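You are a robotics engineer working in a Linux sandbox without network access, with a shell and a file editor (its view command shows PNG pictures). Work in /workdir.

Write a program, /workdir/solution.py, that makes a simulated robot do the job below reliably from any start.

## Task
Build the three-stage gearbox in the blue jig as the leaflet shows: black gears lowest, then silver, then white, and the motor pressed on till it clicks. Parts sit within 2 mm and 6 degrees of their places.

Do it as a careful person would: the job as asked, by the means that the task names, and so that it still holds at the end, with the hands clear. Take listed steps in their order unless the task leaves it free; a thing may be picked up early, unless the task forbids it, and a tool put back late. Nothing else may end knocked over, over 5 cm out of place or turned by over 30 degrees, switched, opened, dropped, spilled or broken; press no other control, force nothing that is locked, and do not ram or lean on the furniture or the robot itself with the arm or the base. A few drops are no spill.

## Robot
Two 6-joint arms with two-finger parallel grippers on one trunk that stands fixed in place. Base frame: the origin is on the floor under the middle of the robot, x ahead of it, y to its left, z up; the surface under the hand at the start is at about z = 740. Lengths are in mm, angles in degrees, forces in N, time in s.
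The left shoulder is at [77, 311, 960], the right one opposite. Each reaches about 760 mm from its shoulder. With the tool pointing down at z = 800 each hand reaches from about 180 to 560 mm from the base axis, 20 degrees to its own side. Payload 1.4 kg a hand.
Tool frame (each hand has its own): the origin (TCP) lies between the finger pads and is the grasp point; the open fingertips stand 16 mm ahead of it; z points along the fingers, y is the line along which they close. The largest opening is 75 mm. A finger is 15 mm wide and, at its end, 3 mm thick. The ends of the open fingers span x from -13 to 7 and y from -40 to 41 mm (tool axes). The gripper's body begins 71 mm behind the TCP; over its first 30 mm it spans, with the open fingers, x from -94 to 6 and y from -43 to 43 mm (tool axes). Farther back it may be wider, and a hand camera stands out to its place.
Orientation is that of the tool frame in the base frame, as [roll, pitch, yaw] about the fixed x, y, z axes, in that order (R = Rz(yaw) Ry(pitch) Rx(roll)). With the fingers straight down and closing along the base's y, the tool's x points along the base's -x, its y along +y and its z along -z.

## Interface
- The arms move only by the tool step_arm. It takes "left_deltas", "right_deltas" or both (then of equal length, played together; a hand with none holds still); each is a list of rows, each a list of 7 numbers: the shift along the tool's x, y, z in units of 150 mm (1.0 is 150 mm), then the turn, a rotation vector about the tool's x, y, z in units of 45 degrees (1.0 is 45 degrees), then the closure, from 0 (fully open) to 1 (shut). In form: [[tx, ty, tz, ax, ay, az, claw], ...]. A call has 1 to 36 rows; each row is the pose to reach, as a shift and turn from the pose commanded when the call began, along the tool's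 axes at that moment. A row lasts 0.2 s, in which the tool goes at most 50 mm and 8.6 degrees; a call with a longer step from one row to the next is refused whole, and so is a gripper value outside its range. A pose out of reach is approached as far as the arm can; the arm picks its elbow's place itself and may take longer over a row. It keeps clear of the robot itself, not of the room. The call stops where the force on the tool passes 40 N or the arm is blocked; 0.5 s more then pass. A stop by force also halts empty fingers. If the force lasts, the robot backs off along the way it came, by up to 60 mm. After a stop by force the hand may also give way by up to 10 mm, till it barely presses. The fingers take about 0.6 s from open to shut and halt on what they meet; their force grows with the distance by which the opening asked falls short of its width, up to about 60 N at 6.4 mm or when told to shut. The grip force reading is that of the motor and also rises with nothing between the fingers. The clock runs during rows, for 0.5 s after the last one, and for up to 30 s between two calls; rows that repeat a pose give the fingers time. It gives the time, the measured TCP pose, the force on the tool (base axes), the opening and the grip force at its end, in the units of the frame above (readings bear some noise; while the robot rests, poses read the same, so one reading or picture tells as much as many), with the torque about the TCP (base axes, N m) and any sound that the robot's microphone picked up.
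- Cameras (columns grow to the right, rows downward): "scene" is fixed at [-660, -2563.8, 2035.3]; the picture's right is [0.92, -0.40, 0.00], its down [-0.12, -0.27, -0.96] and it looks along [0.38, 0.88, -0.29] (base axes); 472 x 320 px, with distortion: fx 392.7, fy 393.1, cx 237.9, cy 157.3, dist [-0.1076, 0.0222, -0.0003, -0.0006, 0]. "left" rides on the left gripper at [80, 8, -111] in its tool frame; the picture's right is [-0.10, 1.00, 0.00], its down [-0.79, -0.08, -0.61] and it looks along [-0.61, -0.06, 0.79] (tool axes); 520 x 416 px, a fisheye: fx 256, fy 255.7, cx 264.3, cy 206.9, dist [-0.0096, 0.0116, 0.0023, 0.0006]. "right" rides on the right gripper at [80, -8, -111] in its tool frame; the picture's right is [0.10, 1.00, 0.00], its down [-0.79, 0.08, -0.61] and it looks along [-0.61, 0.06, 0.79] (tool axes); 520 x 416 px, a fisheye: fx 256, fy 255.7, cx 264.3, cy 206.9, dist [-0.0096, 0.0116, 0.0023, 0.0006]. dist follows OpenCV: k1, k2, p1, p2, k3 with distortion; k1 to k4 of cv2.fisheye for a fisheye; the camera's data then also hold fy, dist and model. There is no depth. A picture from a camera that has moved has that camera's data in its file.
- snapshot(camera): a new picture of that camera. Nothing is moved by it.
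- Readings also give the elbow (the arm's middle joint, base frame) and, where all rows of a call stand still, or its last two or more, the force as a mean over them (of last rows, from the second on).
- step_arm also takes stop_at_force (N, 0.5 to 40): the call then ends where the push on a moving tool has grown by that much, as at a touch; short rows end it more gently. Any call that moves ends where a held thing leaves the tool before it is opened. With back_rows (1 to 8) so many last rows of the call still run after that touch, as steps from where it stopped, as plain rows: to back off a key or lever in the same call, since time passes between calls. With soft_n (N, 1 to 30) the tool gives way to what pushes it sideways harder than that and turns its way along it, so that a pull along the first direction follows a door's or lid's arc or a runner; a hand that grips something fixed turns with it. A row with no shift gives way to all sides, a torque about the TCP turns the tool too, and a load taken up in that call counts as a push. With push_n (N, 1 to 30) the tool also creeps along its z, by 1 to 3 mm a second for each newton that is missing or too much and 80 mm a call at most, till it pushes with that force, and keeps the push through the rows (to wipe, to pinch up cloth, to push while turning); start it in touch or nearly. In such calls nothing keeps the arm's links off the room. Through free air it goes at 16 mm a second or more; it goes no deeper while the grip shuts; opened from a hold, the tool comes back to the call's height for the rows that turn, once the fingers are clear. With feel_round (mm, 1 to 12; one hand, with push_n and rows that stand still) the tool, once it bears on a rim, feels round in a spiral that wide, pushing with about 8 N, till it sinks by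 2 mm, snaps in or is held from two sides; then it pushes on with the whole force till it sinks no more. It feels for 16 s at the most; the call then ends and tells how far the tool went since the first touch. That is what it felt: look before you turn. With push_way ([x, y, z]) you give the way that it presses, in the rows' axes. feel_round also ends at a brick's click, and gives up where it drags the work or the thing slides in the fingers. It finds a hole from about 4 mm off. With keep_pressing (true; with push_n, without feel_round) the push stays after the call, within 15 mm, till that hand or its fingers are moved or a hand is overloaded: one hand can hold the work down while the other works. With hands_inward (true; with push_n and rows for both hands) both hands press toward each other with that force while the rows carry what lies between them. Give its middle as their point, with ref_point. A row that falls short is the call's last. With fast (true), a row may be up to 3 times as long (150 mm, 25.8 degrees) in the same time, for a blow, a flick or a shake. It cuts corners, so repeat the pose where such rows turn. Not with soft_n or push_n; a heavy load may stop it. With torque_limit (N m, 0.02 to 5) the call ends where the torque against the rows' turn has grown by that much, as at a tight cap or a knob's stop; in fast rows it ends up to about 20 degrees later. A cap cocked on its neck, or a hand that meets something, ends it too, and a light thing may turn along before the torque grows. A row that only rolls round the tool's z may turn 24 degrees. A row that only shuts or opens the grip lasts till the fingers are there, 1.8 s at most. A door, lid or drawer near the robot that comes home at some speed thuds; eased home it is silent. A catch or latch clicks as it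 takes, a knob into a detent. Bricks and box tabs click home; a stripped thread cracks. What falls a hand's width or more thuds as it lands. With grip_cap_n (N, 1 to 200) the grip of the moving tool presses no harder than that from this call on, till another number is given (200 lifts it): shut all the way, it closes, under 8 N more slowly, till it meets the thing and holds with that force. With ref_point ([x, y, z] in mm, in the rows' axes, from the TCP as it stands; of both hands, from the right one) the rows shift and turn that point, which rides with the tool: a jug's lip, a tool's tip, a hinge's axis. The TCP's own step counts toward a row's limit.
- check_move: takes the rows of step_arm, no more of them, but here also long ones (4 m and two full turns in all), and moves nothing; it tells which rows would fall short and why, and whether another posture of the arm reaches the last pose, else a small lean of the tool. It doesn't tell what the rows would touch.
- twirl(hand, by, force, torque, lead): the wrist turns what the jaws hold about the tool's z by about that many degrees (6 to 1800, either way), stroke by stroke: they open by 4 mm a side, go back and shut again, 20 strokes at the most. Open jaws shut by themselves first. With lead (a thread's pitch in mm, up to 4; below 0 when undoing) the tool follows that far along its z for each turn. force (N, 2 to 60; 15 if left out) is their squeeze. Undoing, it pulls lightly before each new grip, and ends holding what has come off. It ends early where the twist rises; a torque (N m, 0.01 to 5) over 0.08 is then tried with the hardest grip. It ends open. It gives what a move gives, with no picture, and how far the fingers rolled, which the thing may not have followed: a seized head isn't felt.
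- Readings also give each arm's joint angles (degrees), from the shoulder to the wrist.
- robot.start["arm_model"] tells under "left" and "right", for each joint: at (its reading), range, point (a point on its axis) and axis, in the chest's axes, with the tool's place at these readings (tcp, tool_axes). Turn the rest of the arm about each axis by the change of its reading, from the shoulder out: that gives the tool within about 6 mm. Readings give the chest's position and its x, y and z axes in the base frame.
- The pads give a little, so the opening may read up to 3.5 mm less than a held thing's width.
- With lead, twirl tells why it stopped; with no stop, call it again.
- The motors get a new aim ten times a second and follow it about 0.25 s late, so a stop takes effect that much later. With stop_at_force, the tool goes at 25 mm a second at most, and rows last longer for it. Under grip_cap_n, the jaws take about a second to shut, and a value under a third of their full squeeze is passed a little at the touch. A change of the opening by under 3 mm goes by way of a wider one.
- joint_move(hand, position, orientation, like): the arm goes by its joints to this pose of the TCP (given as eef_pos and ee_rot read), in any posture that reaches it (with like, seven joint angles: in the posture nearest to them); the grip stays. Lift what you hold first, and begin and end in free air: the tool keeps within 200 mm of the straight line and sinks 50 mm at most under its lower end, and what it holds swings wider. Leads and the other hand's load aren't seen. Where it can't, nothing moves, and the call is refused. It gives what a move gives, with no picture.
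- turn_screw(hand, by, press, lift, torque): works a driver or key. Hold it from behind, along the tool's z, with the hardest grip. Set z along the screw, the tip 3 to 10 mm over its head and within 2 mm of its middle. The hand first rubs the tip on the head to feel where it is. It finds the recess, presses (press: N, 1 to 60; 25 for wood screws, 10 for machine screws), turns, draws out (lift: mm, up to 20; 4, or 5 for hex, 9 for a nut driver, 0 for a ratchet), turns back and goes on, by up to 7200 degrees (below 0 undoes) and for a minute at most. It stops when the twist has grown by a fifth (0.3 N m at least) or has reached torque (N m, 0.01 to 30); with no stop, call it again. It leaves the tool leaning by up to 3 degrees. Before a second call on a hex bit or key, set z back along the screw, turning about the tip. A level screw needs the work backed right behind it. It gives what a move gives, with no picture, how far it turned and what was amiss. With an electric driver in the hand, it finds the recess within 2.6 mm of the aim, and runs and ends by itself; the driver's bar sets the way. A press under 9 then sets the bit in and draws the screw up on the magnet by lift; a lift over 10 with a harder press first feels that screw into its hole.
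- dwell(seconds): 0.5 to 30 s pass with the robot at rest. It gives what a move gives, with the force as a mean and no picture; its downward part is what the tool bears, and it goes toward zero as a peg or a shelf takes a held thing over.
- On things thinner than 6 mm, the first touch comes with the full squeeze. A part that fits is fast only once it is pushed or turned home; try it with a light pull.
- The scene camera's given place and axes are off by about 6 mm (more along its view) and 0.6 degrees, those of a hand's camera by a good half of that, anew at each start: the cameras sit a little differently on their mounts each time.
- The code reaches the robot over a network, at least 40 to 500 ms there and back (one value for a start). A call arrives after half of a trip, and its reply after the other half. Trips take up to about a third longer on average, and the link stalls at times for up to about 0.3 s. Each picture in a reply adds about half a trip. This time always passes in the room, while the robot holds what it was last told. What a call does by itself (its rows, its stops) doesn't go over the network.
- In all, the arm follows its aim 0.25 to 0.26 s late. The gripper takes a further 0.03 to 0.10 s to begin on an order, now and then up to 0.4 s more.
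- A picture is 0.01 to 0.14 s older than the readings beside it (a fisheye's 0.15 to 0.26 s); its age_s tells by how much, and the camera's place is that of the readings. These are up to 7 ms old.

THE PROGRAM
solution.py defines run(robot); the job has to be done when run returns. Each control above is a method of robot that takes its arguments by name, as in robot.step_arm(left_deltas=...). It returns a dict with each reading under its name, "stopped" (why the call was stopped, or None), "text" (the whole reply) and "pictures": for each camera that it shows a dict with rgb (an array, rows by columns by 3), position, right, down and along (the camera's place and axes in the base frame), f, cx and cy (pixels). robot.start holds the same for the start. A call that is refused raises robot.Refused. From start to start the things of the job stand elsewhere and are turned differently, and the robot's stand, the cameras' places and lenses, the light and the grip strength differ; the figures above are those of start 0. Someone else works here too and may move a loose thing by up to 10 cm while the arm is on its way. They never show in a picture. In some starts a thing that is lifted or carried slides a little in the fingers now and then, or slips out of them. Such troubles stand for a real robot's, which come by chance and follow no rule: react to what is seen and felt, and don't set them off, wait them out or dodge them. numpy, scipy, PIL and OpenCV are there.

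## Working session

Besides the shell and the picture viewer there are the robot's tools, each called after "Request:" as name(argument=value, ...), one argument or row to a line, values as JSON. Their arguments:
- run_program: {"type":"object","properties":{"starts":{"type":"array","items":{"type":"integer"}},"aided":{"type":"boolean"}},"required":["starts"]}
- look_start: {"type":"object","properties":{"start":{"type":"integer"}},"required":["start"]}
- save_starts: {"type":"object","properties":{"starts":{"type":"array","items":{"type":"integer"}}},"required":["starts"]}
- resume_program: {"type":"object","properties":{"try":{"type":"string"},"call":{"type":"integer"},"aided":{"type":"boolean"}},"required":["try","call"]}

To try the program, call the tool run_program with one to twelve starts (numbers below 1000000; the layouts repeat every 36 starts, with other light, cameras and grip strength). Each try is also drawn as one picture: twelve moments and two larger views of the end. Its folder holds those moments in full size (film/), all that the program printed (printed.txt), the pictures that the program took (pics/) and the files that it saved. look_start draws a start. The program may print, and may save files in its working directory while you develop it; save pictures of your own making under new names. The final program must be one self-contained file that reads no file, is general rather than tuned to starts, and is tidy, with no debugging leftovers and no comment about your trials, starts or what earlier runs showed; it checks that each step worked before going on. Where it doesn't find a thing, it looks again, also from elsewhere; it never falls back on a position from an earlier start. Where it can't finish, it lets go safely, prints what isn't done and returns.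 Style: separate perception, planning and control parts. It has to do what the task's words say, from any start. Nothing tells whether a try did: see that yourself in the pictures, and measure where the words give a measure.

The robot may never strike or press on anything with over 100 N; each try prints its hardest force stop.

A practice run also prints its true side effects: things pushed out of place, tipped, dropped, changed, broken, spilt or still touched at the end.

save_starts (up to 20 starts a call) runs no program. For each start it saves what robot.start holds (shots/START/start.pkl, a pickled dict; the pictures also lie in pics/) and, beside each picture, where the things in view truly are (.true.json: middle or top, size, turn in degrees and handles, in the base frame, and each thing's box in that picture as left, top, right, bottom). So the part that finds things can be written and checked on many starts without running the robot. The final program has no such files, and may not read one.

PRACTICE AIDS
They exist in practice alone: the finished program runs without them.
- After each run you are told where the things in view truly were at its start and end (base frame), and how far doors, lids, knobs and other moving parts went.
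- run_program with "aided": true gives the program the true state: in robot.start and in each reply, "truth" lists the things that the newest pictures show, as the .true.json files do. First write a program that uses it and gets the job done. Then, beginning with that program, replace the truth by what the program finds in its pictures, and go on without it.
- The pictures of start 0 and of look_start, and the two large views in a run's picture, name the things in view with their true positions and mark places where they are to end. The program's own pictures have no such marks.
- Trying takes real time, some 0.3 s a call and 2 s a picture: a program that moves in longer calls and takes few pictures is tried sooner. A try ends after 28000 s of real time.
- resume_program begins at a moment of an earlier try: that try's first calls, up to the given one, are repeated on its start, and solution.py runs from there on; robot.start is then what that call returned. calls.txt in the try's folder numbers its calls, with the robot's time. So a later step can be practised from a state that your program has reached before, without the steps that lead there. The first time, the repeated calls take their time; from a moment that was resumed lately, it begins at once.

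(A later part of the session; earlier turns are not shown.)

```bash
cd /workdir; cat src/20_picture.py src/21_belief.py src/22_edges.py
```

```text
# ================================================================ perception

class Picture:
    """A picture of a hand camera, with the state of its arm."""

    def __init__(self, data, sensor, opening):
        self.rgb = data['rgb']
        self.focal = np.array([data['f'], data['fy']])
        self.centre = np.array([data['cx'], data['cy']])
        self.lens = np.r_[np.array(data['dist'])[3::-1], 1]
        self.sensor, self.q, self.play, self.opening = sensor, sensor.q, sensor.play, opening
        red, green, blue = cv2.split(np.float32(self.rgb))
        self.contrast = np.dstack([green - (red + blue) / 2, 0.6 * (blue - red), 0.117 * (red + green + blue)])
        self.place()

    @staticmethod
    def stated_pose(data):
        pose = shift(*data['position'])
        u, _, v = np.linalg.svd(np.array([data['right'], data['down'], data['along']]).T)
        pose[:3, :3] = u @ v
        return pose

    def place(self):
        """Takes the camera's pose from the arm's present calibration."""
        self.tool = self.sensor.tool(self.q, self.play)
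        self.pose = self.tool @ self.sensor.true_mount()
        self.eye = self.pose[:3, 3]

    def project(self, points):
        local = (points - self.eye) @ self.pose[:3, :3]
        radius = length(local[..., :2]) + 1e-9
        angle = np.arctan2(radius, local[..., 2])
        return self.centre + self.focal * local[..., :2] * (angle * np.polyval(self.lens, angle ** 2) / radius)[..., None]

    def rays(self, pixels):
        flat = (pixels - self.centre) / self.focal
        angle = radius = length(flat) + 1e-9
        for _ in range(4):
            angle = radius / np.polyval(self.lens, angle ** 2)
        return np.concatenate([flat * (np.sin(angle) / radius)[..., None], np.cos(angle)[..., None]], -1) @ self.pose[:3, :3].T

    def at_height(self, pixels, z):
        """The points at a height that the pixels show."""
        rays = self.rays(pixels)
        return self.eye + rays * ((z - self.eye[2]) / np.minimum(rays[..., 2], -1e-3))[..., None]

    def shows(self, points, margin=1.5):
        """Whether points lie in the picture and are not hidden by the hand."""
        pixels = self.project(points)
        inside = ((pixels > 3) & (pixels < np.array(self.rgb.shape[1::-1]) - 4)).all(1) & (length(pixels - self.centre) < 270)
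        to_tool = inverse(self.tool)
        eye = apply(to_tool, self.eye)
        return inside & (Gripper.hides(eye, apply(to_tool, points) - eye, self.opening, margin) > 1)

    def cast(self, thing, rays, shrink=0.0):
        """How far along each ray a thing is met, and on which of its pieces."""
        return thing.kind.shape.cast(apply(inverse(thing.pose), self.eye), rays @ thing.pose[:3, :3], shrink)

    def pixel_size(self, point):
        return length(point - self.eye) / self.focal[0]


class Belief:
    """A Kalman filter over the errors of the arms' calibrations and of the things' poses.

    Each member owns a block of the state and takes up its corrections through correct().
    """

    def __init__(self):
        self.blocks = {}
        self.covariance = np.zeros((0, 0))

    def reset(self, member, covariance):
        """Starts a member's block anew, unrelated to all others."""
        if member not in self.blocks:
            self.blocks[member] = len(self.covariance) + np.arange(len(covariance))
            self.covariance = np.pad(self.covariance, (0, len(covariance)))
        block = self.blocks[member]
        self.covariance[block] = self.covariance[:, block] = 0
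        self.covariance[np.ix_(block, block)] = covariance

    def drop(self, member):
        block = self.blocks.pop(member)
        self.covariance = np.delete(np.delete(self.covariance, block, 0), block, 1)
        self.blocks = {other: rows - len(block) * (rows[0] > block[0]) for other, rows in self.blocks.items()}

    def derive(self, member, rows, noise):
        """Replaces a member's block by a linear function of the state, plus noise."""
        block, shared = self.blocks[member], rows @ self.covariance
        self.covariance[block], self.covariance[:, block] = shared, shared.T
        self.covariance[np.ix_(block, block)] = shared @ rows.T + noise

    def fade(self, member, part, keep, variance):
        """Lets a part of a block decay toward its resting variance."""
        block = self.blocks[member][part]
        self.covariance[block] *= keep[:, None]
        self.covariance[:, block] *= keep
        self.covariance[block, block] += (1 - keep ** 2) * variance

    def rows(self, *terms):
        """A measurement's Jacobian, from (member, Jacobian on its block) pairs."""
        rows = np.zeros((len(terms[0][1]), len(self.covariance)))
        for member, jacobian in terms:
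            rows[:, self.blocks[member]] += jacobian
        return rows

    def spread(self, rows):
        return rows @ self.covariance @ rows.T

    def update(self, rows, residual, noise):
        shared = self.covariance @ rows.T
        gain = np.linalg.solve(rows @ shared + noise, shared.T).T
        self.covariance -= gain @ shared.T
        self.covariance = (self.covariance + self.covariance.T) / 2
        correction = gain @ residual
        for member, block in self.blocks.items():
            member.correct(correction[block])


class Sensor:
    """Where an arm's tool and camera truly are, given the angles that its motors read.

    A joint's true angle differs by an offset, a gain, its sag under the hand's weight, the play
    of its gears and a small drift that changes as the arm moves. The arm's foot and the
    camera's mount are a little out of place too. The errors nearly cancel in the position of
    the tool in the middle of the work space, where the arm was calibrated.
    """
    FOOT, MOUNT, JOINTS, PLAY, DRIFT = slice(0, 6), slice(6, 12), slice(12, 42), slice(30, 36), slice(36, 42)
    SPREAD = np.r_[[15] * 3, .3, .45, .01, 3, 2.5, 3.3, [.25] * 3, .35, .7, .5, 2.4, 1.5, 2.2, [.1] * 6,
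                   .01, .1, .15, .35, .3, .3, [.04] * 6, .06, .05, .04, .08, .06, .1]
    HALF_PLAY = np.array([.17, .04, .02, .04, .06, .12])
    USUAL = np.r_[0, 0, 0, .15, -.9, np.zeros(8), .75, -.1, 1, np.zeros(9), .08, -.1, .35, .65, 0,
                  -HALF_PLAY, np.zeros(6)]
    MID_POSTURE = np.array([0, 30, 70, 60, 0, 0])
    HAND_WEIGHT_AT = (-44, 0, -130)

    def __init__(self, chain, q, mount, belief):
        self.chain, self.mount, self.belief = chain, mount, belief
        self.values = self.USUAL.copy()
        self.mat_colour = 90 * np.array(MAT_COLOUR)
        self.q, self.play = q, np.zeros(6)
        belief.reset(self, np.diag(self.SPREAD ** 2))
        middle = shift(chain.base[0] + 320, chain.base[1], TABLE + 60) @ turn('y', 180)
        q = chain.solve(middle)
        belief.update(belief.rows((self, self.tool_jacobian(q, self.play, middle[:3, 3])[:3])),
                      (middle - self.tool(q, self.play))[:3, 3] + (0.3, 0.8, -1.5), np.diag([1.5, 2.5, 2.5]) ** 2)

    def correct(self, change):
        self.values += change

    def moved_to(self, q, play):
        travel = abs(q - self.q) + 3 * abs(play - self.play)
        keep = np.exp(-travel / 12 - length(travel) / 60)
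        self.belief.fade(self, self.DRIFT, keep, self.SPREAD[self.DRIFT] ** 2)
        self.values[self.DRIFT] *= keep
        self.q, self.play = q, play

    def terms(self, q, play):
        """The change of each true angle with each of the joints' error values."""
        lever = -self.chain.jacobian(q, apply(self.chain.tool(q), self.HAND_WEIGHT_AT))[2] / RAD / 100
        return np.hstack([np.diag(t) for t in (np.ones(6), (q - self.MID_POSTURE) / 50, lever, play, np.ones(6))])

    def foot(self):
        return nudged(shift(*self.chain.base), self.values[self.FOOT]) @ shift(*-self.chain.base)

    def true_mount(self):
        return nudged(self.mount, self.values[self.MOUNT])

    def true_angles(self, q, play=np.zeros(6)):
        return q + self.terms(q, play) @ self.values[self.JOINTS]

    def tool(self, q, play):
        return self.foot() @ self.chain.tool(self.true_angles(q, play))

    def present_tool(self):
        return self.tool(self.q, self.play)

    def solve(self, tool, play=np.zeros(6)):
        """The motor angles that bring the tool truly to a pose."""
        q = true = self.chain.solve(inverse(self.foot()) @ tool)
        for _ in range(2):
            q = true - self.terms(q, play) @ self.values[self.JOINTS]
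        return q

    def tool_jacobian(self, q, play, point):
        """The tool's twist about a point with each error value."""
        terms, foot = self.terms(q, play), self.foot()
        joints = self.chain.jacobian(q + terms @ self.values[self.JOINTS], apply(inverse(foot), point))
        return np.hstack([carried(point - apply(foot, self.chain.base)), np.zeros((6, 6)), turned(foot) @ joints @ terms])

    def camera_jacobian(self, picture, point):
        """The camera's twist about a point with each error value."""
        jacobian = self.tool_jacobian(picture.q, picture.play, point)
        jacobian[:, self.MOUNT] = carried(point - picture.eye) @ turned(picture.tool)
        return jacobian


EDGE_BIAS = 0.15


def visible_edges(picture, thing, others):
    """Points on a thing's edges that the picture shows: their pixels, their normals there, and
    how far each moves along its normal with a twist of the thing."""
    shape = thing.kind.shape
    step = max(1.8 * picture.pixel_size(thing.pose[:3, 3]), shape.radius / 40)
    points, tangents = shape.outline(apply(inverse(thing.pose), picture.eye), step)
    points, tangents = apply(thing.pose, points), tangents @ thing.pose[:3, :3].T
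    seen = picture.shows(points)
    for other in others:
        seen &= picture.cast(other, points - picture.eye, 0.3)[0] > 1
    points, tangents = points[seen], tangents[seen]
    pixels = picture.project(points)
    slopes = picture.project(points[:, None] + 0.1 * np.eye(3)) - pixels[:, None]
    along = np.einsum('ni,nij->nj', tangents, slopes)
    normals = along[:, ::-1] * (1, -1) / (length(along)[:, None] + 1e-9)
    motion = np.einsum('nij,nj->ni', slopes, normals) * 10
    return pixels, normals, np.c_[motion, np.cross(points - thing.pose[:3, 3], motion) * RAD]


def nearest_edges(picture, pixels, normals, spread):
    """The offset along each normal of the best edge within about spread pixels, and its strength."""
    offsets = np.arange(-2.5 * spread - 2, 2.5 * spread + 2.01, 0.5)
    line = pixels[:, None] + offsets[:, None] * normals[:, None]
    beside = normals[:, None, ::-1] * (1, -1)
    profile = sum(cv2.remap(picture.contrast, (line + k * beside).astype(np.float32), None, cv2.INTER_CUBIC,
                            borderMode=cv2.BORDER_REPLICATE) for k in (-1, 0, 1))
    slope = length(profile[:, 4:] - profile[:, :-4]) / 6
    before, middle, after = slope[:, :-2], slope[:, 1:-1], slope[:, 2:]
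    score = middle * ((middle >= before) & (middle > after)) * np.exp(-0.5 * (offsets[3:-3] / spread) ** 2)
    best = np.arange(len(pixels)), score.argmax(1)
    fraction = (before[best] - after[best]) / (2 * (before[best] - 2 * middle[best] + after[best]) - 1e-9)
    return offsets[3:-3][best[1]] + 0.5 * np.clip(fraction, -1, 1), middle[best] * (score[best] > 0)


def coarse_twist(picture, thing, others, prior):
    """The likely twist that shifts the thing's outline onto the picture's strongest edges."""
    middle = apply(thing.pose, thing.kind.shape.middle)
    slopes = (picture.project(middle + np.eye(3)) - picture.project(middle)).T @ carried(middle - thing.pose[:3, 3])[:3]
    spread = slopes @ prior @ slopes.T + np.eye(2)
    reach = int(min(3 * np.sqrt(spread.diagonal().max()), 40))
    pixels, normals, _ = visible_edges(picture, thing, others)
    if reach < 5 or len(pixels) < 8:
        return np.zeros(6)
    every = len(pixels) // 150 + 1
    pixels, normals = pixels[::every], normals[::every].astype(np.float32)
    shifts = np.mgrid[-reach:reach + 1, -reach:reach + 1].reshape(2, -1).T
    where = (pixels + shifts[:, None]).astype(np.float32)
    smooth = cv2.GaussianBlur(picture.contrast, (0, 0), 0.8)
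    slope = sum(cv2.remap(cv2.Sobel(smooth, -1, 1 - k, k), where, None, cv2.INTER_NEAREST) * normals[:, k, None] for k in (0, 1))
    score = np.sqrt(np.minimum(length(slope), 100)).mean(1) * (1 - 0.012 * (shifts @ inverse(spread) * shifts).sum(1))
    return prior @ slopes.T @ inverse(spread) @ shifts[score.argmax()]


@dataclass
class Fit:
    """What a picture tells of a thing's twist, relative to the camera, from its expected pose."""
    pose: np.ndarray
    measured: np.ndarray = None
    noise: np.ndarray = None
    support: float = 0.0
    count: int = 0
    surprise: float = np.inf

    @property
    def good(self):
        return self.support > 0.45 and self.surprise < 40


def fit_edges(picture, thing, prior, others=()):
    """Fits a thing's outline to a picture; prior is the covariance of its twist."""
    twist = coarse_twist(picture, thing, others, prior)
    prior_weight = inverse(prior)
    for spread in (3, 2, 1.5, 1.2, 1, 1):
        pixels, normals, jacobian = visible_edges(picture, Thing(thing.kind, nudged(thing.pose, twist)), others)
        if len(pixels) < 12:
            return Fit(thing.pose)
        spread = min(spread, 1 + 2 * np.sqrt((jacobian @ prior * jacobian).sum(1).mean()))
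        offsets, strength = nearest_edges(picture, pixels, normals, spread)
        wanted = offsets + jacobian @ twist
        for _ in range(3):
            miss = wanted - jacobian @ twist
            weight = np.minimum(strength / 6, 1) / (1 + (miss / (0.45 * spread)) ** 2) / 0.6 ** 2
            information, pull = jacobian.T * weight @ jacobian, jacobian.T * weight @ wanted
            twist = np.linalg.solve(information + prior_weight, pull)
    pose = nudged(thing.pose, twist)
    ray = apply(pose, thing.kind.shape.middle) - picture.eye
    bias = np.diag([.12 ** 2] * 3 + [(8 / thing.kind.shape.radius) ** 2] * 3)
    bias[:3, :3] += np.outer(ray, ray) * (EDGE_BIAS / thing.kind.shape.radius) ** 2
    noise = inverse(information + 1e-5 * np.eye(6))
    measured = noise @ (pull + 1e-5 * twist)
    return Fit(pose, measured, noise + bias, np.mean((abs(miss) < 0.8) * np.minimum(strength / 3, 1)), len(pixels),
               measured @ np.linalg.solve(prior + noise + bias, measured))


def ear_yaw(picture, thing, others):
    """The turn about its axis that lays a housing part's ears on the picture's edges."""
    def support(yaw):
        pixels, normals, jacobian = visible_edges(picture, Thing(thing.kind, thing.pose @ turn('z', yaw)), others)
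        ear = abs(jacobian[:, 3:] @ thing.pose[:3, 2]) > 1e-3
        if not ear.any():
            return 0
        offsets, strength = nearest_edges(picture, pixels[ear], normals[ear], 1.2)
        return np.sum(np.exp(-(offsets / 1.5) ** 2) * np.sqrt(np.minimum(strength / 8, 1)) - 0.4)

    return max(range(-90, 90, 3), key=support)


def pin_yaw(picture, disc):
    """The turn about its axis that lays a disc's three pins on the picture's small spots."""
    level = np.log(picture.rgb.mean(2) + 15)
    size = int(3.2 / picture.pixel_size(disc.middle())) * 2 + 3
    spots = cv2.morphologyEx(level, cv2.MORPH_TOPHAT, cv2.getStructuringElement(cv2.MORPH_ELLIPSE, (size, size)))
    spots += cv2.morphologyEx(level, cv2.MORPH_BLACKHAT, cv2.getStructuringElement(cv2.MORPH_ELLIPSE, (size, size)))
    heights = disc.kind.shape.height - np.array([0, 1, 2, 4, 6])
    yaws = np.arange(-60, 300, 3)
    points = np.einsum('aij,hj->ahi', (disc.pose @ turn('z', yaws))[:, :3], np.array([(PIN_CIRCLE, 0, z, 1) for z in heights]))
    strength = cv2.remap(cv2.GaussianBlur(spots, (0, 0), 0.7), np.float32(picture.project(points)), None, cv2.INTER_LINEAR)
    return yaws[np.sqrt(strength).mean(1).reshape(3, -1).sum(0).argmax()]
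```

```bash
cd /workdir; cat src/23_colours.py src/24_bench.py src/25_search.py
```

```text
# Each material's log brightness, greenness and blueness, and their spreads, balanced on the mat.
COLOURS = {
    'mat': ((-.25, .58, -.23), (.3, .1, .05)),
    'blue': ((.15, .36, .57), (.4, .07, .1)),
    'grey': ((.3, .04, .07), (.25, .06, .05)),
    'cream': ((.87, -.03, -.08), (.13, .04, .03)),
    'paper': ((.75, 0, -.04), (.3, .05, .04)),
    'white': ((.72, 0, -.06), (.3, .06, .04)),
    'silver': ((.22, .04, .01), (.3, .07, .04)),
    'steel': ((-.03, .03, .01), (.36, .07, .04)),
    'glare': ((.8, 0, 0), (.6, .08, .055)),
    'mirror': ((-.3, .25, -.1), (.5, .22, .1)),
    'dark': ((-.7, .04, .01), (.3, .07, .05)),
    'black': ((-1.25, .13, .01), (.4, .13, .08)),
    'black on blue': ((-1.2, .22, .3), (.35, .1, .15)),
    'olive': ((-.52, .06, -.1), (.38, .08, .08)),
    'red': ((-.1, -.45, -.02), (.3, .3, .05)),
}
LOOKS = {'gear': ('black', 'black on blue', 'dark', 'grey', 'silver', 'white'), 'steel': ('steel', 'glare'), 'silver': ('silver', 'glare')}
MAT_COLOUR = (.47, 1, .79)
FLOORS = ('mat', 'cream', 'blue', 'grey')
PLANET_SHADES = {'black': (-9, -0.2), 'silver': (-0.2, 0.8), 'white': (0.5, 9)}


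class Sight:
    """A picture as colours: how well each material fits each pixel, and how well the things
    that are already known explain it."""
    FARTHEST, MOST_GAIN = 520, 3.0

    def __init__(self, picture):
        picture.place()
        self.picture, self.size = picture, picture.rgb.shape[:2]
        pixels = np.mgrid[:self.size[1], :self.size[0]].T.astype(np.float32)
        self.rays = np.float16(picture.rays(pixels))
        self.ground = picture.at_height(pixels[1::3, 1::3], TABLE)
        away = length(self.ground - picture.eye)
        seen = picture.shows(self.ground.reshape(-1, 3), 3).reshape(away.shape)
        red, green, blue = cv2.split(np.float32(picture.rgb[1::3, 1::3]))
        self.mat = seen & (away < 650) & (green > 1.4 * red) & (green > 1.1 * blue)
        if self.mat.sum() > 300:
            picture.sensor.mat_colour = np.median(picture.rgb[1::3, 1::3][self.mat], 0)
        red, green, blue = cv2.split(picture.rgb * np.float32(MAT_COLOUR / picture.sensor.mat_colour))
        level = (red + green + blue) / 3
        colours = np.log(level + .08), (green - red) / (level + .12), (blue - green) / (level + .12)
        fits = {material: self.fit(colours, material) for material in COLOURS}
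        fits.update({material: np.max([fits[look] for look in looks], 0) for material, looks in LOOKS.items()})
        self.explained = np.maximum(fits['mat'], np.max(list(fits.values()), 0) - self.MOST_GAIN)
        self.fits = {material: np.float16(fit) for material, fit in fits.items()}
        self.levels, self.blueness = np.float16(colours[0]), np.float16(colours[2])
        self.open = self.enlarged(seen & (away < self.FARTHEST), self.size)

    @staticmethod
    def enlarged(mask, size):
        return cv2.resize(np.uint8(mask), size[::-1], interpolation=cv2.INTER_NEAREST) > 0

    @staticmethod
    def fit(colours, material):
        """The log likelihood of each pixel's colour, with heavy tails."""
        usual, spread = np.float32(COLOURS[material])
        distance = sum(((colour - mean) / sigma) ** 2 for colour, mean, sigma in zip(colours, usual, spread))
        return -3.5 * np.log1p(distance / 4) - np.log(spread).sum()

    def mat_points(self):
        """Points on the table where large stretches of mat are seen."""
        solid = cv2.erode(np.uint8(self.mat), np.ones((2, 2)))
        _, labels, stats, _ = cv2.connectedComponentsWithStats(solid)
        return self.ground[self.mat & (solid > 0) & (stats[labels, cv2.CC_STAT_AREA] > 300)][:, :2]

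    def keep_within(self, table):
        """Leaves out what lies beyond the table."""
        self.open &= self.enlarged(table.margin(self.ground) > 3, self.size)

    def render(self, thing, margin=0):
        """The window of the picture round a thing, and a mask in it for each of its materials."""
        shape = thing.kind.shape
        pixels = self.picture.project(apply(thing.pose, shape.rims))
        low, high = (np.clip(end, 0, self.size[::-1]).astype(int) for end in (pixels.min(0) - margin, pixels.max(0) + margin + 2))
        window = slice(low[1], high[1]), slice(low[0], high[0])
        step = int(np.sqrt(np.prod(high - low) / 6000)) + 1
        rays = np.float32(self.rays[window][step // 2::step, step // 2::step])
        if not rays.size:
            return window, {}
        distance, piece = self.picture.cast(thing, rays.reshape(-1, 3))
        materials = np.array([p.material for p in shape.pieces])
        masks = {m: (np.isfinite(distance) & (materials == m)[piece]).reshape(rays.shape[:2]) for m in set(materials)}
        return window, {m: np.float32(self.enlarged(mask, (high - low)[::-1])) for m, mask in masks.items()}

    def explain(self, thing):
        """Takes a thing as known."""
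        window, masks = self.render(thing, 4)
        for material, mask in masks.items():
            near = cv2.dilate(mask, np.ones((7, 7))) > 0
            if thing.kind in PARTS or thing.kind is LEAFLET:
                self.open[window] &= ~near
            self.explained[window][near] = np.maximum(self.explained[window], self.fits[material][window])[near]

    def gain(self, material, window=np.s_[:, :]):
        """How much better a material fits each pixel than what is known."""
        return np.maximum(self.fits[material][window] - self.explained[window], -self.MOST_GAIN) * self.open[window]

    def match(self, thing, slack):
        """The best gain of a thing's shape within slack pixels of where it is, the number of
        pixels that it covers, and the pixel of its middle there. Its blurred border counts little."""
        middle = self.picture.project(thing.middle())
        if length(thing.middle() - self.picture.eye) > self.FARTHEST + 50:
            return 0.0, 0.0, middle
        window, masks = self.render(thing)
        if not masks or not self.open[window].any():
            return 0.0, 0.0, middle
        core = cv2.blur(sum(masks.values()), (3, 3), borderType=cv2.BORDER_CONSTANT) ** 4
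        masks = {material: mask * core for material, mask in masks.items()}
        wider = tuple(slice(max(w.start - slack, 0), min(w.stop + slack, n)) for w, n in zip(window, self.size))
        scores = sum(cv2.matchTemplate(self.gain(m, wider), mask, cv2.TM_CCORR) for m, mask in masks.items())
        row, column = np.unravel_index(scores.argmax(), scores.shape)
        moved = (wider[1].start + column - window[1].start, wider[0].start + row - window[0].start)
        return scores.max(), (sum(masks.values()) * self.open[window]).sum(), middle + moved

    def shades(self, thing):
        """The shade of each of a thing's pixels. Below zero it is the log brightness of a dark pixel;
        above, it grows as a pixel is yellower, and brighter than the floor, which lies in the same light."""
        window, masks = self.render(thing, int(12 / self.picture.pixel_size(thing.middle())))
        inside = sum(masks.values(), np.zeros_like(self.open[window])) > 0
        floor = np.array([self.fits[material][window] for material in FLOORS])
        around = ~inside & (floor.max(0) > 2)
        usual = np.array([COLOURS[material][0][0] for material in FLOORS])[floor.argmax(0)]
        light = np.median((self.levels[window] - usual)[around]) if around.any() else 0
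        levels = self.levels[window]
        whiteness = levels - np.clip(light, -0.7, 0.2) - 4 * np.clip(self.blueness[window], -0.1, 0.04)
        return np.where(levels < -0.25, levels, np.maximum(whiteness, 0))[inside & self.open[window]]

    def blobs(self, materials):
        """The unexplained patches of some materials: their middles, areas and spans, in pixels."""
        better = np.max([self.gain(material) for material in materials], 0) > 1
        solid = cv2.morphologyEx(np.uint8(better), cv2.MORPH_OPEN, np.ones((3, 3)))
        _, _, stats, middles = cv2.connectedComponentsWithStats(cv2.dilate(solid, np.ones((3, 3))))
        return zip(middles[1:], stats[1:, cv2.CC_STAT_AREA], stats[1:, 2:4].max(1))


class Table:
    """The outline of the mat, as far as it has been seen."""

    def __init__(self):
        self.corners = np.zeros((0, 2))

    def widen(self, points):
        points = np.float32(np.vstack([self.corners, points]))
        if len(points):
            self.corners = cv2.approxPolyDP(cv2.convexHull(points), 2, True)[:, 0]

    def margin(self, points):
        """How far points lie within the outline."""
        sides = np.roll(self.corners, -1, 0) - self.corners
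        margins = [(points[..., :2] - corner) @ (side[::-1] * (-1, 1) / length(side)) for corner, side in zip(self.corners, sides)]
        return np.min(margins + [np.full(points.shape[:-1], np.inf)], 0)


class Bench:
    """The things that are known, kept up to date together with the arms' calibrations. A mirage
    is a part that was seen from afar but is not there."""
    UPRIGHT, TILTED, ASKEW = np.array([[6, 6, .3, .3, .3, 12], [6, 6, 1, 3, 3, 15], [6, 6, 3, 10, 10, 15]])
    LOOSE = np.array([2, 2, 3.5, 3, 3, 3])
    SLACK = np.diag([.2 ** 2] * 3 + [.05 ** 2] * 3)

    def __init__(self):
        self.belief = Belief()
        self.things, self.mirages = [], []
        self.table = Table()

    def add(self, thing, spread):
        self.things.append(thing)
        self.belief.reset(thing, np.diag(np.square(spread)))
        return thing

    def forget(self, thing):
        self.things.remove(thing)
        self.belief.drop(thing)

    def loosen(self, thing, spread):
        """Allows for a thing's having moved by about that twist."""
        self.belief.derive(thing, self.belief.rows((thing, np.eye(6))), np.diag(np.square(spread)))

    def lacks(self, kind):
        return sum(thing.kind is kind for thing in self.things) < kind.count

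    def loose_parts(self):
        return [thing for thing in self.things if thing.kind in PARTS and not thing.fitted and not thing.holder]

    def around(self, thing, reach=70):
        return [other for other in self.things if other is not thing and
                length(other.middle() - thing.middle()) < other.kind.shape.extent + thing.kind.shape.extent + reach]

    def overlaps(self, thing):
        points = apply(thing.pose, np.vstack([thing.kind.shape.rims, thing.kind.shape.middle]))
        return any(other.kind in PARTS + [JIG] and other.kind.shape.distance(apply(inverse(other.pose), points)).min() < -4
                   for other in self.around(thing, 0))

    def doubts(self, thing):
        return any(other.kind is thing.kind and length(other.middle() - thing.middle()) < 20 for other in self.mirages)

    def floor(self, point):
        """The height of the flat surface under a point."""
        heights = [TABLE]
        for thing in self.things:
            if thing.kind in (JIG, KIT_PLATE, TRAY):
                base = next(piece for piece in thing.kind.shape.pieces if isinstance(piece, Box))
                if base.distance(apply(inverse(thing.pose), point) * (1, 1, 0)) <= 0:
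                    heights.append(TABLE + base.top)
        return max(heights)

    def seen_from(self, picture, thing):
        """The rows that give a thing's twist relative to a camera."""
        origin = thing.pose[:3, 3]
        return self.belief.rows(*thing.terms(origin), (picture.sensor, -picture.sensor.camera_jacobian(picture, origin)))

    def fit(self, picture, thing, spread=np.zeros(6)):
        """Fits a thing to a picture, allowing it a further spread, and learns nothing from it."""
        picture.place()
        prior = self.belief.spread(self.seen_from(picture, thing)) + self.SLACK + np.diag(np.square(spread))
        return fit_edges(picture, thing, prior, self.around(thing))

    def misplacement(self, picture, thing):
        """Fits a thing to a picture loosely. Returns the fit, and how badly it agrees with the thing's pose."""
        fit = self.fit(picture, thing, self.LOOSE)
        if fit.support < 0.45:
            return fit, np.inf
        allowed = self.belief.spread(self.seen_from(picture, thing)) + self.SLACK + fit.noise
        return fit, fit.measured @ np.linalg.solve(allowed, fit.measured)

    def observe(self, picture, thing):
        """Fits a thing to a picture and, if it is there, learns from that."""
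        fit = self.fit(picture, thing)
        if fit.good:
            self.belief.update(self.seen_from(picture, thing), fit.measured, fit.noise)
            picture.place()
        return fit.good

    def see_fingers(self, pictures):
        """Learns the camera's mount from the open fingers, which stand out in the median of many pictures."""
        picture, sensor = copy.copy(pictures[-1]), pictures[-1].sensor
        picture.contrast, picture.opening = np.median([other.contrast for other in pictures], 0), 10 * Gripper.WIDEST
        picture.place()
        origin = picture.tool[:3, 3]
        jacobian = sensor.tool_jacobian(picture.q, picture.play, origin) - sensor.camera_jacobian(picture, origin)
        rows = self.belief.rows((sensor, jacobian))
        fit = fit_edges(picture, Thing(Kind('fingers', Fingertips(), 0), picture.tool), self.belief.spread(rows) + self.SLACK)
        if fit.good:
            self.belief.update(rows, fit.measured, fit.noise)

    def take(self, thing, sensor):
        """The fingers have closed on a thing: they centre it and square its axis to their pads."""
        tool, origin = sensor.present_tool(), thing.pose[:3, 3]
        rows = self.belief.rows(*thing.terms(origin), (sensor, -sensor.tool_jacobian(sensor.q, sensor.play, origin)))
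        rows = turned(tool).T @ rows
        rows[[1, 3, 5]] = 0
        place = inverse(tool) @ thing.pose
        axis = place[:3, 2]
        place = nudged(place, np.r_[0, -place[1, 3], 0, np.cross(axis, axis * (1, 0, 1)) / RAD])
        thing.place, thing.holder, thing.fitted = place, sensor, False
        level = np.cross((0, 1, 0), tool[2, :3])
        noise = np.diag([.15, .15, .15, .5, 1, .5]) ** 2
        noise[:3, :3] += 2 ** 2 * np.outer(level, level)
        noise[3:, 3:] += 4 ** 2 * np.outer(axis, axis)
        self.belief.derive(thing, rows, noise)

    def allow_slide(self, part, distance):
        """Allows for a held part's having slid up or down by about a distance, and swung about the pads."""
        up = part.holder.present_tool()[2, :3]
        noise = np.diag([.3, .05, .3, .15, 3, .15]) ** 2
        noise[:3, :3] += np.outer(up, up)
        self.belief.derive(part, self.belief.rows((part, np.eye(6))), noise * distance ** 2)

    def touch_floor(self, part, sensor):
        """The fingertips rest on the floor on which a part stands."""
        corner = Gripper.lowest(sensor.present_tool())
        rows = self.belief.rows(*part.terms(part.pose[:3, 3]), (sensor, -sensor.tool_jacobian(sensor.q, sensor.play, corner)))
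        self.belief.update(rows[2:3], np.clip([corner[2] - part.pose[2, 3]], -5, 5), np.eye(1) * 0.3 ** 2)

    def touch(self, part, base, height):
        """A held part has come to rest near a height, which rises and falls with that of its base."""
        origin = part.pose[:3, 3]
        rows = self.belief.rows(*part.terms(origin)) - self.belief.rows(*base.terms(origin))
        if abs(height - origin[2]) < 3:
            self.belief.update(rows[2:3], np.array([height - origin[2]]), np.eye(1) * 0.6 ** 2)

    def put(self, thing, base, offset, spread):
        """A thing lies at an offset from another one, give or take the spread."""
        thing.place, thing.holder, thing.fitted = base.pose @ offset, None, True
        self.belief.derive(thing, self.belief.rows(*base.terms(thing.place[:3, 3])), np.diag(np.square(spread)))


def attitudes(kind, tilts):
    """The ways in which a kind of thing can stand upright or at some tilts, as rotations."""
    upright = [turn('z', yaw) for yaw in kind.yaws(15 if kind.period == 180 else 360)]
    return upright + [turn('z', way) @ turn('y', tilt) @ turn('z', yaw) for tilt in tilts
                      for way in range(0, 180 if tilt == 90 else 360, 30) for yaw in kind.yaws(45 if kind.period == 180 else 360)]


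@dataclass(eq=False)
class Guess:
    """A thing that may lie in a picture, its gain in all pictures, and its gain for each pixel."""
    thing: Thing
    sight: Sight
    gain: float = 0.0
    density: float = 0.0
    rivals: list = None

    @property
    def upright(self):
        return tilt_of(self.thing.pose) < 5


class Finder:
    """Finds things in pictures by trying their shapes on the colours that nothing else explains."""
    LEAST_DENSITY, SURE_SUPPORT, TILT_DOUBT = 0.7, 0.62, 0.9
    ANY_TILT = range(15, 91, 15)

    def __init__(self, bench, pictures):
        self.bench, self.sights = bench, [Sight(picture) for picture in pictures]
        bench.table.widen(np.vstack([sight.mat_points() for sight in self.sights]))
        for sight in self.sights:
            sight.keep_within(bench.table)
        loose = bench.loose_parts()
        for thing in bench.things:
            if thing not in loose:
                self.explain(thing)
        for part in loose:
            if self.gone(part):
                bench.forget(part)
        for part in bench.loose_parts():
            self.explain(part)

    def explain(self, thing):
        for sight in self.sights:
            sight.explain(thing)

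    def gone(self, part):
        """Whether a part is missing from a place that is in plain view."""
        gain = covered = 0
        for sight in self.sights:
            picture = sight.picture
            if length(part.middle() - picture.eye) < 300 and picture.shows(apply(part.pose, part.kind.shape.rims), 5).all():
                match = sight.match(part, int(8 / picture.pixel_size(part.middle())))
                gain, covered = gain + match[0], covered + match[1]
        return covered > 60 and gain < 0.1 * covered

    def rested(self, kind, attitude, picture, pixel):
        """A thing that rests in an attitude with its middle at a pixel."""
        middle = apply(attitude, kind.shape.middle)
        above = middle[2] - apply(attitude, kind.shape.rims)[:, 2].min()
        point = picture.at_height(pixel, TABLE + 3 + above)
        point = picture.at_height(pixel, self.bench.floor(point) + above)
        return Thing(kind, shift(*(point - middle)) @ attitude)

    def guesses(self, kinds):
        """Lays each kind upright on each patch, and keeps one guess of a kind for each place."""
        materials = {piece.material for kind in kinds for piece in kind.shape.pieces} - {'mirror'}
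        options = []
        for sight in self.sights:
            for pixel, area, span in sight.blobs(materials):
                scale = sight.picture.pixel_size(sight.picture.at_height(pixel, TABLE + 15))
                for kind in kinds:
                    if area * scale ** 2 > 0.7 * min(kind.shape.radius, 45) ** 2:
                        gain, covered, middle = sight.match(self.rested(kind, np.eye(4), sight.picture, pixel), span // 2 + 2)
                        if gain > 0.1 * covered > 0:
                            options.append(Guess(self.rested(kind, np.eye(4), sight.picture, middle), sight, gain))
        kept = []
        for guess in sorted(options, key=lambda option: -option.gain):
            thing = guess.thing
            if not any(other.thing.kind is thing.kind and length(other.thing.middle() - thing.middle()) < 10 for other in kept):
                kept.append(guess)
        return kept

    def weigh(self, guess):
        gain, covered = np.sum([sight.match(guess.thing, 2)[:2] for sight in self.sights], 0)
        guess.gain, guess.density = gain, gain / (covered + 10)

    def try_attitudes(self, guess, tilts):
        """The guess in the attitude that fits best, with the next best ones as its rivals."""
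        kind, picture = guess.thing.kind, guess.sight.picture
        pixel = picture.project(guess.thing.middle())
        slack = int(0.3 * kind.shape.radius / picture.pixel_size(guess.thing.middle())) + 1
        options = []
        for attitude in attitudes(kind, tilts):
            gain, _, middle = guess.sight.match(self.rested(kind, attitude, picture, pixel), slack)
            options.append(Guess(self.rested(kind, attitude, picture, middle), guess.sight, gain))
        options.sort(key=lambda option: -option.gain)
        options = [o for o in options if o.upright][:2] + [o for o in options if not o.upright][:4]
        for option in options:
            self.weigh(option)
            option.rivals = options
        return max(options, key=lambda option: option.gain * (1 if option.upright else self.TILT_DOUBT))

    def find(self, kinds):
        """Adds the things of those kinds that are seen and not yet known, the surest first. Returns their guesses."""
        kinds = [kind for kind in kinds if self.bench.lacks(kind)]
        guesses, found = self.guesses(kinds) if kinds else [], []
        for guess in guesses:
            self.weigh(guess)
        while guesses:
            guess = max(guesses, key=lambda option: option.gain)
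            guesses.remove(guess)
            if not self.bench.lacks(guess.thing.kind) or self.bench.overlaps(guess.thing) or self.bench.doubts(guess.thing):
                continue
            if not guess.rivals:
                guesses.append(self.try_attitudes(guess, guess.thing.kind.tilts))
            elif guess.density > self.LEAST_DENSITY and (guess.thing.kind is not PLANET or self.outlined(guess)):
                self.adopt(guess.thing, Bench.UPRIGHT if guess.upright else Bench.ASKEW)
                found.append(guess)
                for other in guesses:
                    if length(other.thing.middle() - guess.thing.middle()) < 100:
                        self.weigh(other)
        return found

    def outlined(self, guess):
        """Whether a guess has sharp edges, which a shadow lacks."""
        prior, others = np.diag([1.5, 1.5, 1, 1, 1, 1]) ** 2, self.bench.around(guess.thing)
        return any(fit_edges(guess.sight.picture, rival.thing, prior, others).support > 0.6 for rival in (guess, *guess.rivals[:2]))

    def adopt(self, thing, spread):
        thing.shade = np.percentile(np.concatenate([sight.shades(thing) for sight in self.sights] + [[0]]), 60)
        self.bench.add(thing, spread)
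        self.explain(thing)

    def find_parts(self):
        return self.find(LARGE_PARTS) + self.find(SMALL_PARTS)

    def find_near(self, kind, point):
        """Adds the part of a kind that lies close to a point, if there is one. Its edges decide how it lies."""
        sight, picture = self.sights[0], self.sights[0].picture
        thing = self.rested(kind, np.eye(4), picture, picture.project(point))
        pixel = sight.match(thing, int(18 / picture.pixel_size(point)))[2]
        options = []
        for tilts, spread in ((kind.tilts, Bench.TILTED), (self.ANY_TILT if kind.period else (), Bench.ASKEW)):
            guess = self.try_attitudes(Guess(self.rested(kind, np.eye(4), picture, pixel), sight), tilts)
            if guess.density > self.LEAST_DENSITY and not any(option[0] > self.SURE_SUPPORT for option in options):
                options += [self.sharpen(rival, Bench.UPRIGHT if rival.upright else spread)
                            for rival in guess.rivals if rival.gain > 0.8 * guess.gain]
        if options:
            _, part, spread = max(options, key=lambda option: option[0])
            if not self.bench.overlaps(part):
                self.adopt(part, spread)
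                if self.bench.observe(picture, part):
                    return part
                self.bench.forget(part)
        return None

    def sharpen(self, guess, spread):
        """Turns a guess's ears or pins onto the picture. Returns how well its edges fit, the part and the spread."""
        bench, picture = self.bench, guess.sight.picture
        part = bench.add(guess.thing, spread)
        fit = bench.fit(picture, part)
        if part.kind.period:
            found = Thing(part.kind, fit.pose)
            yaw = pin_yaw(picture, found) if part.kind.period == 120 else ear_yaw(picture, found, bench.around(part))
            part.place = fit.pose @ turn('z', yaw)
            fit = bench.fit(picture, part)
        bench.forget(part)
        return fit.support * (1 if guess.upright else self.TILT_DOUBT * (tilt_of(fit.pose) > 6)), part, spread

    def find_flat(self, kind, material, half_sizes, yaws, offset=0.0):
        """Finds a large thing by the rectangle of its colour on the table, offset along its x."""
        cell, low = 5, np.array([100, -900])
        grid = np.dstack([*np.mgrid[low[0]:1100:cell, low[1]:900:cell], np.full((1000 // cell, 1800 // cell), TABLE + 3)])
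        total, weight = np.zeros(grid.shape[:2]), np.full(grid.shape[:2], 0.3)
        for sight in self.sights:
            pixels = np.float32(sight.picture.project(grid))
            total += cv2.remap(sight.gain(material) / Sight.MOST_GAIN, pixels, None, cv2.INTER_NEAREST)
            weight += cv2.remap(np.float32(sight.open), pixels, None, cv2.INTER_NEAREST)
        reach = int(length(half_sizes) / cell) + 8
        around = np.dstack(np.mgrid[-reach:reach + 1, -reach:reach + 1]) * cell
        options = []
        for yaw in yaws:
            beyond = (abs(around @ turn('z', yaw)[:2, :2]) - half_sizes).max(2)
            pattern = np.float32(np.where(beyond < 0, 1, -1) * (abs(beyond) < 24))
            scores = cv2.filter2D(np.float32(total / weight), -1, pattern, borderType=cv2.BORDER_CONSTANT) / abs(pattern).sum()
            options.append((scores.max(), yaw, low + cell * np.array(np.unravel_index(scores.argmax(), scores.shape))))
        score, yaw, point = max(options, key=lambda option: option[0])
        if score > 0.2:
            thing = self.bench.add(Thing(kind, shift(*point, TABLE) @ turn('z', yaw) @ shift(-offset)), [5, 5, .3, .03, .03, 2])
            for sight in sorted(self.sights, key=lambda sight: length(sight.picture.eye - thing.middle()))[:3]:
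                if kind is not LEAFLET:
                    self.bench.observe(sight.picture, thing)
            self.explain(thing)

    def find_fixtures(self, jig):
        """Finds what stands about besides the parts. The kit plate lies square to the jig."""
        yaw = heading(jig.pose[:3, 0])
        for kind, *description in ((KIT_PLATE, 'cream', (137, 101), yaw + np.arange(-4, 5, 2)),
                                   (TRAY, 'blue', (100, 80), range(0, 180, 3)),
                                   (LEAFLET, 'paper', (70, 210), range(-30, 31, 2), -26)):
            if self.bench.lacks(kind):
                self.find_flat(kind, *description)
```

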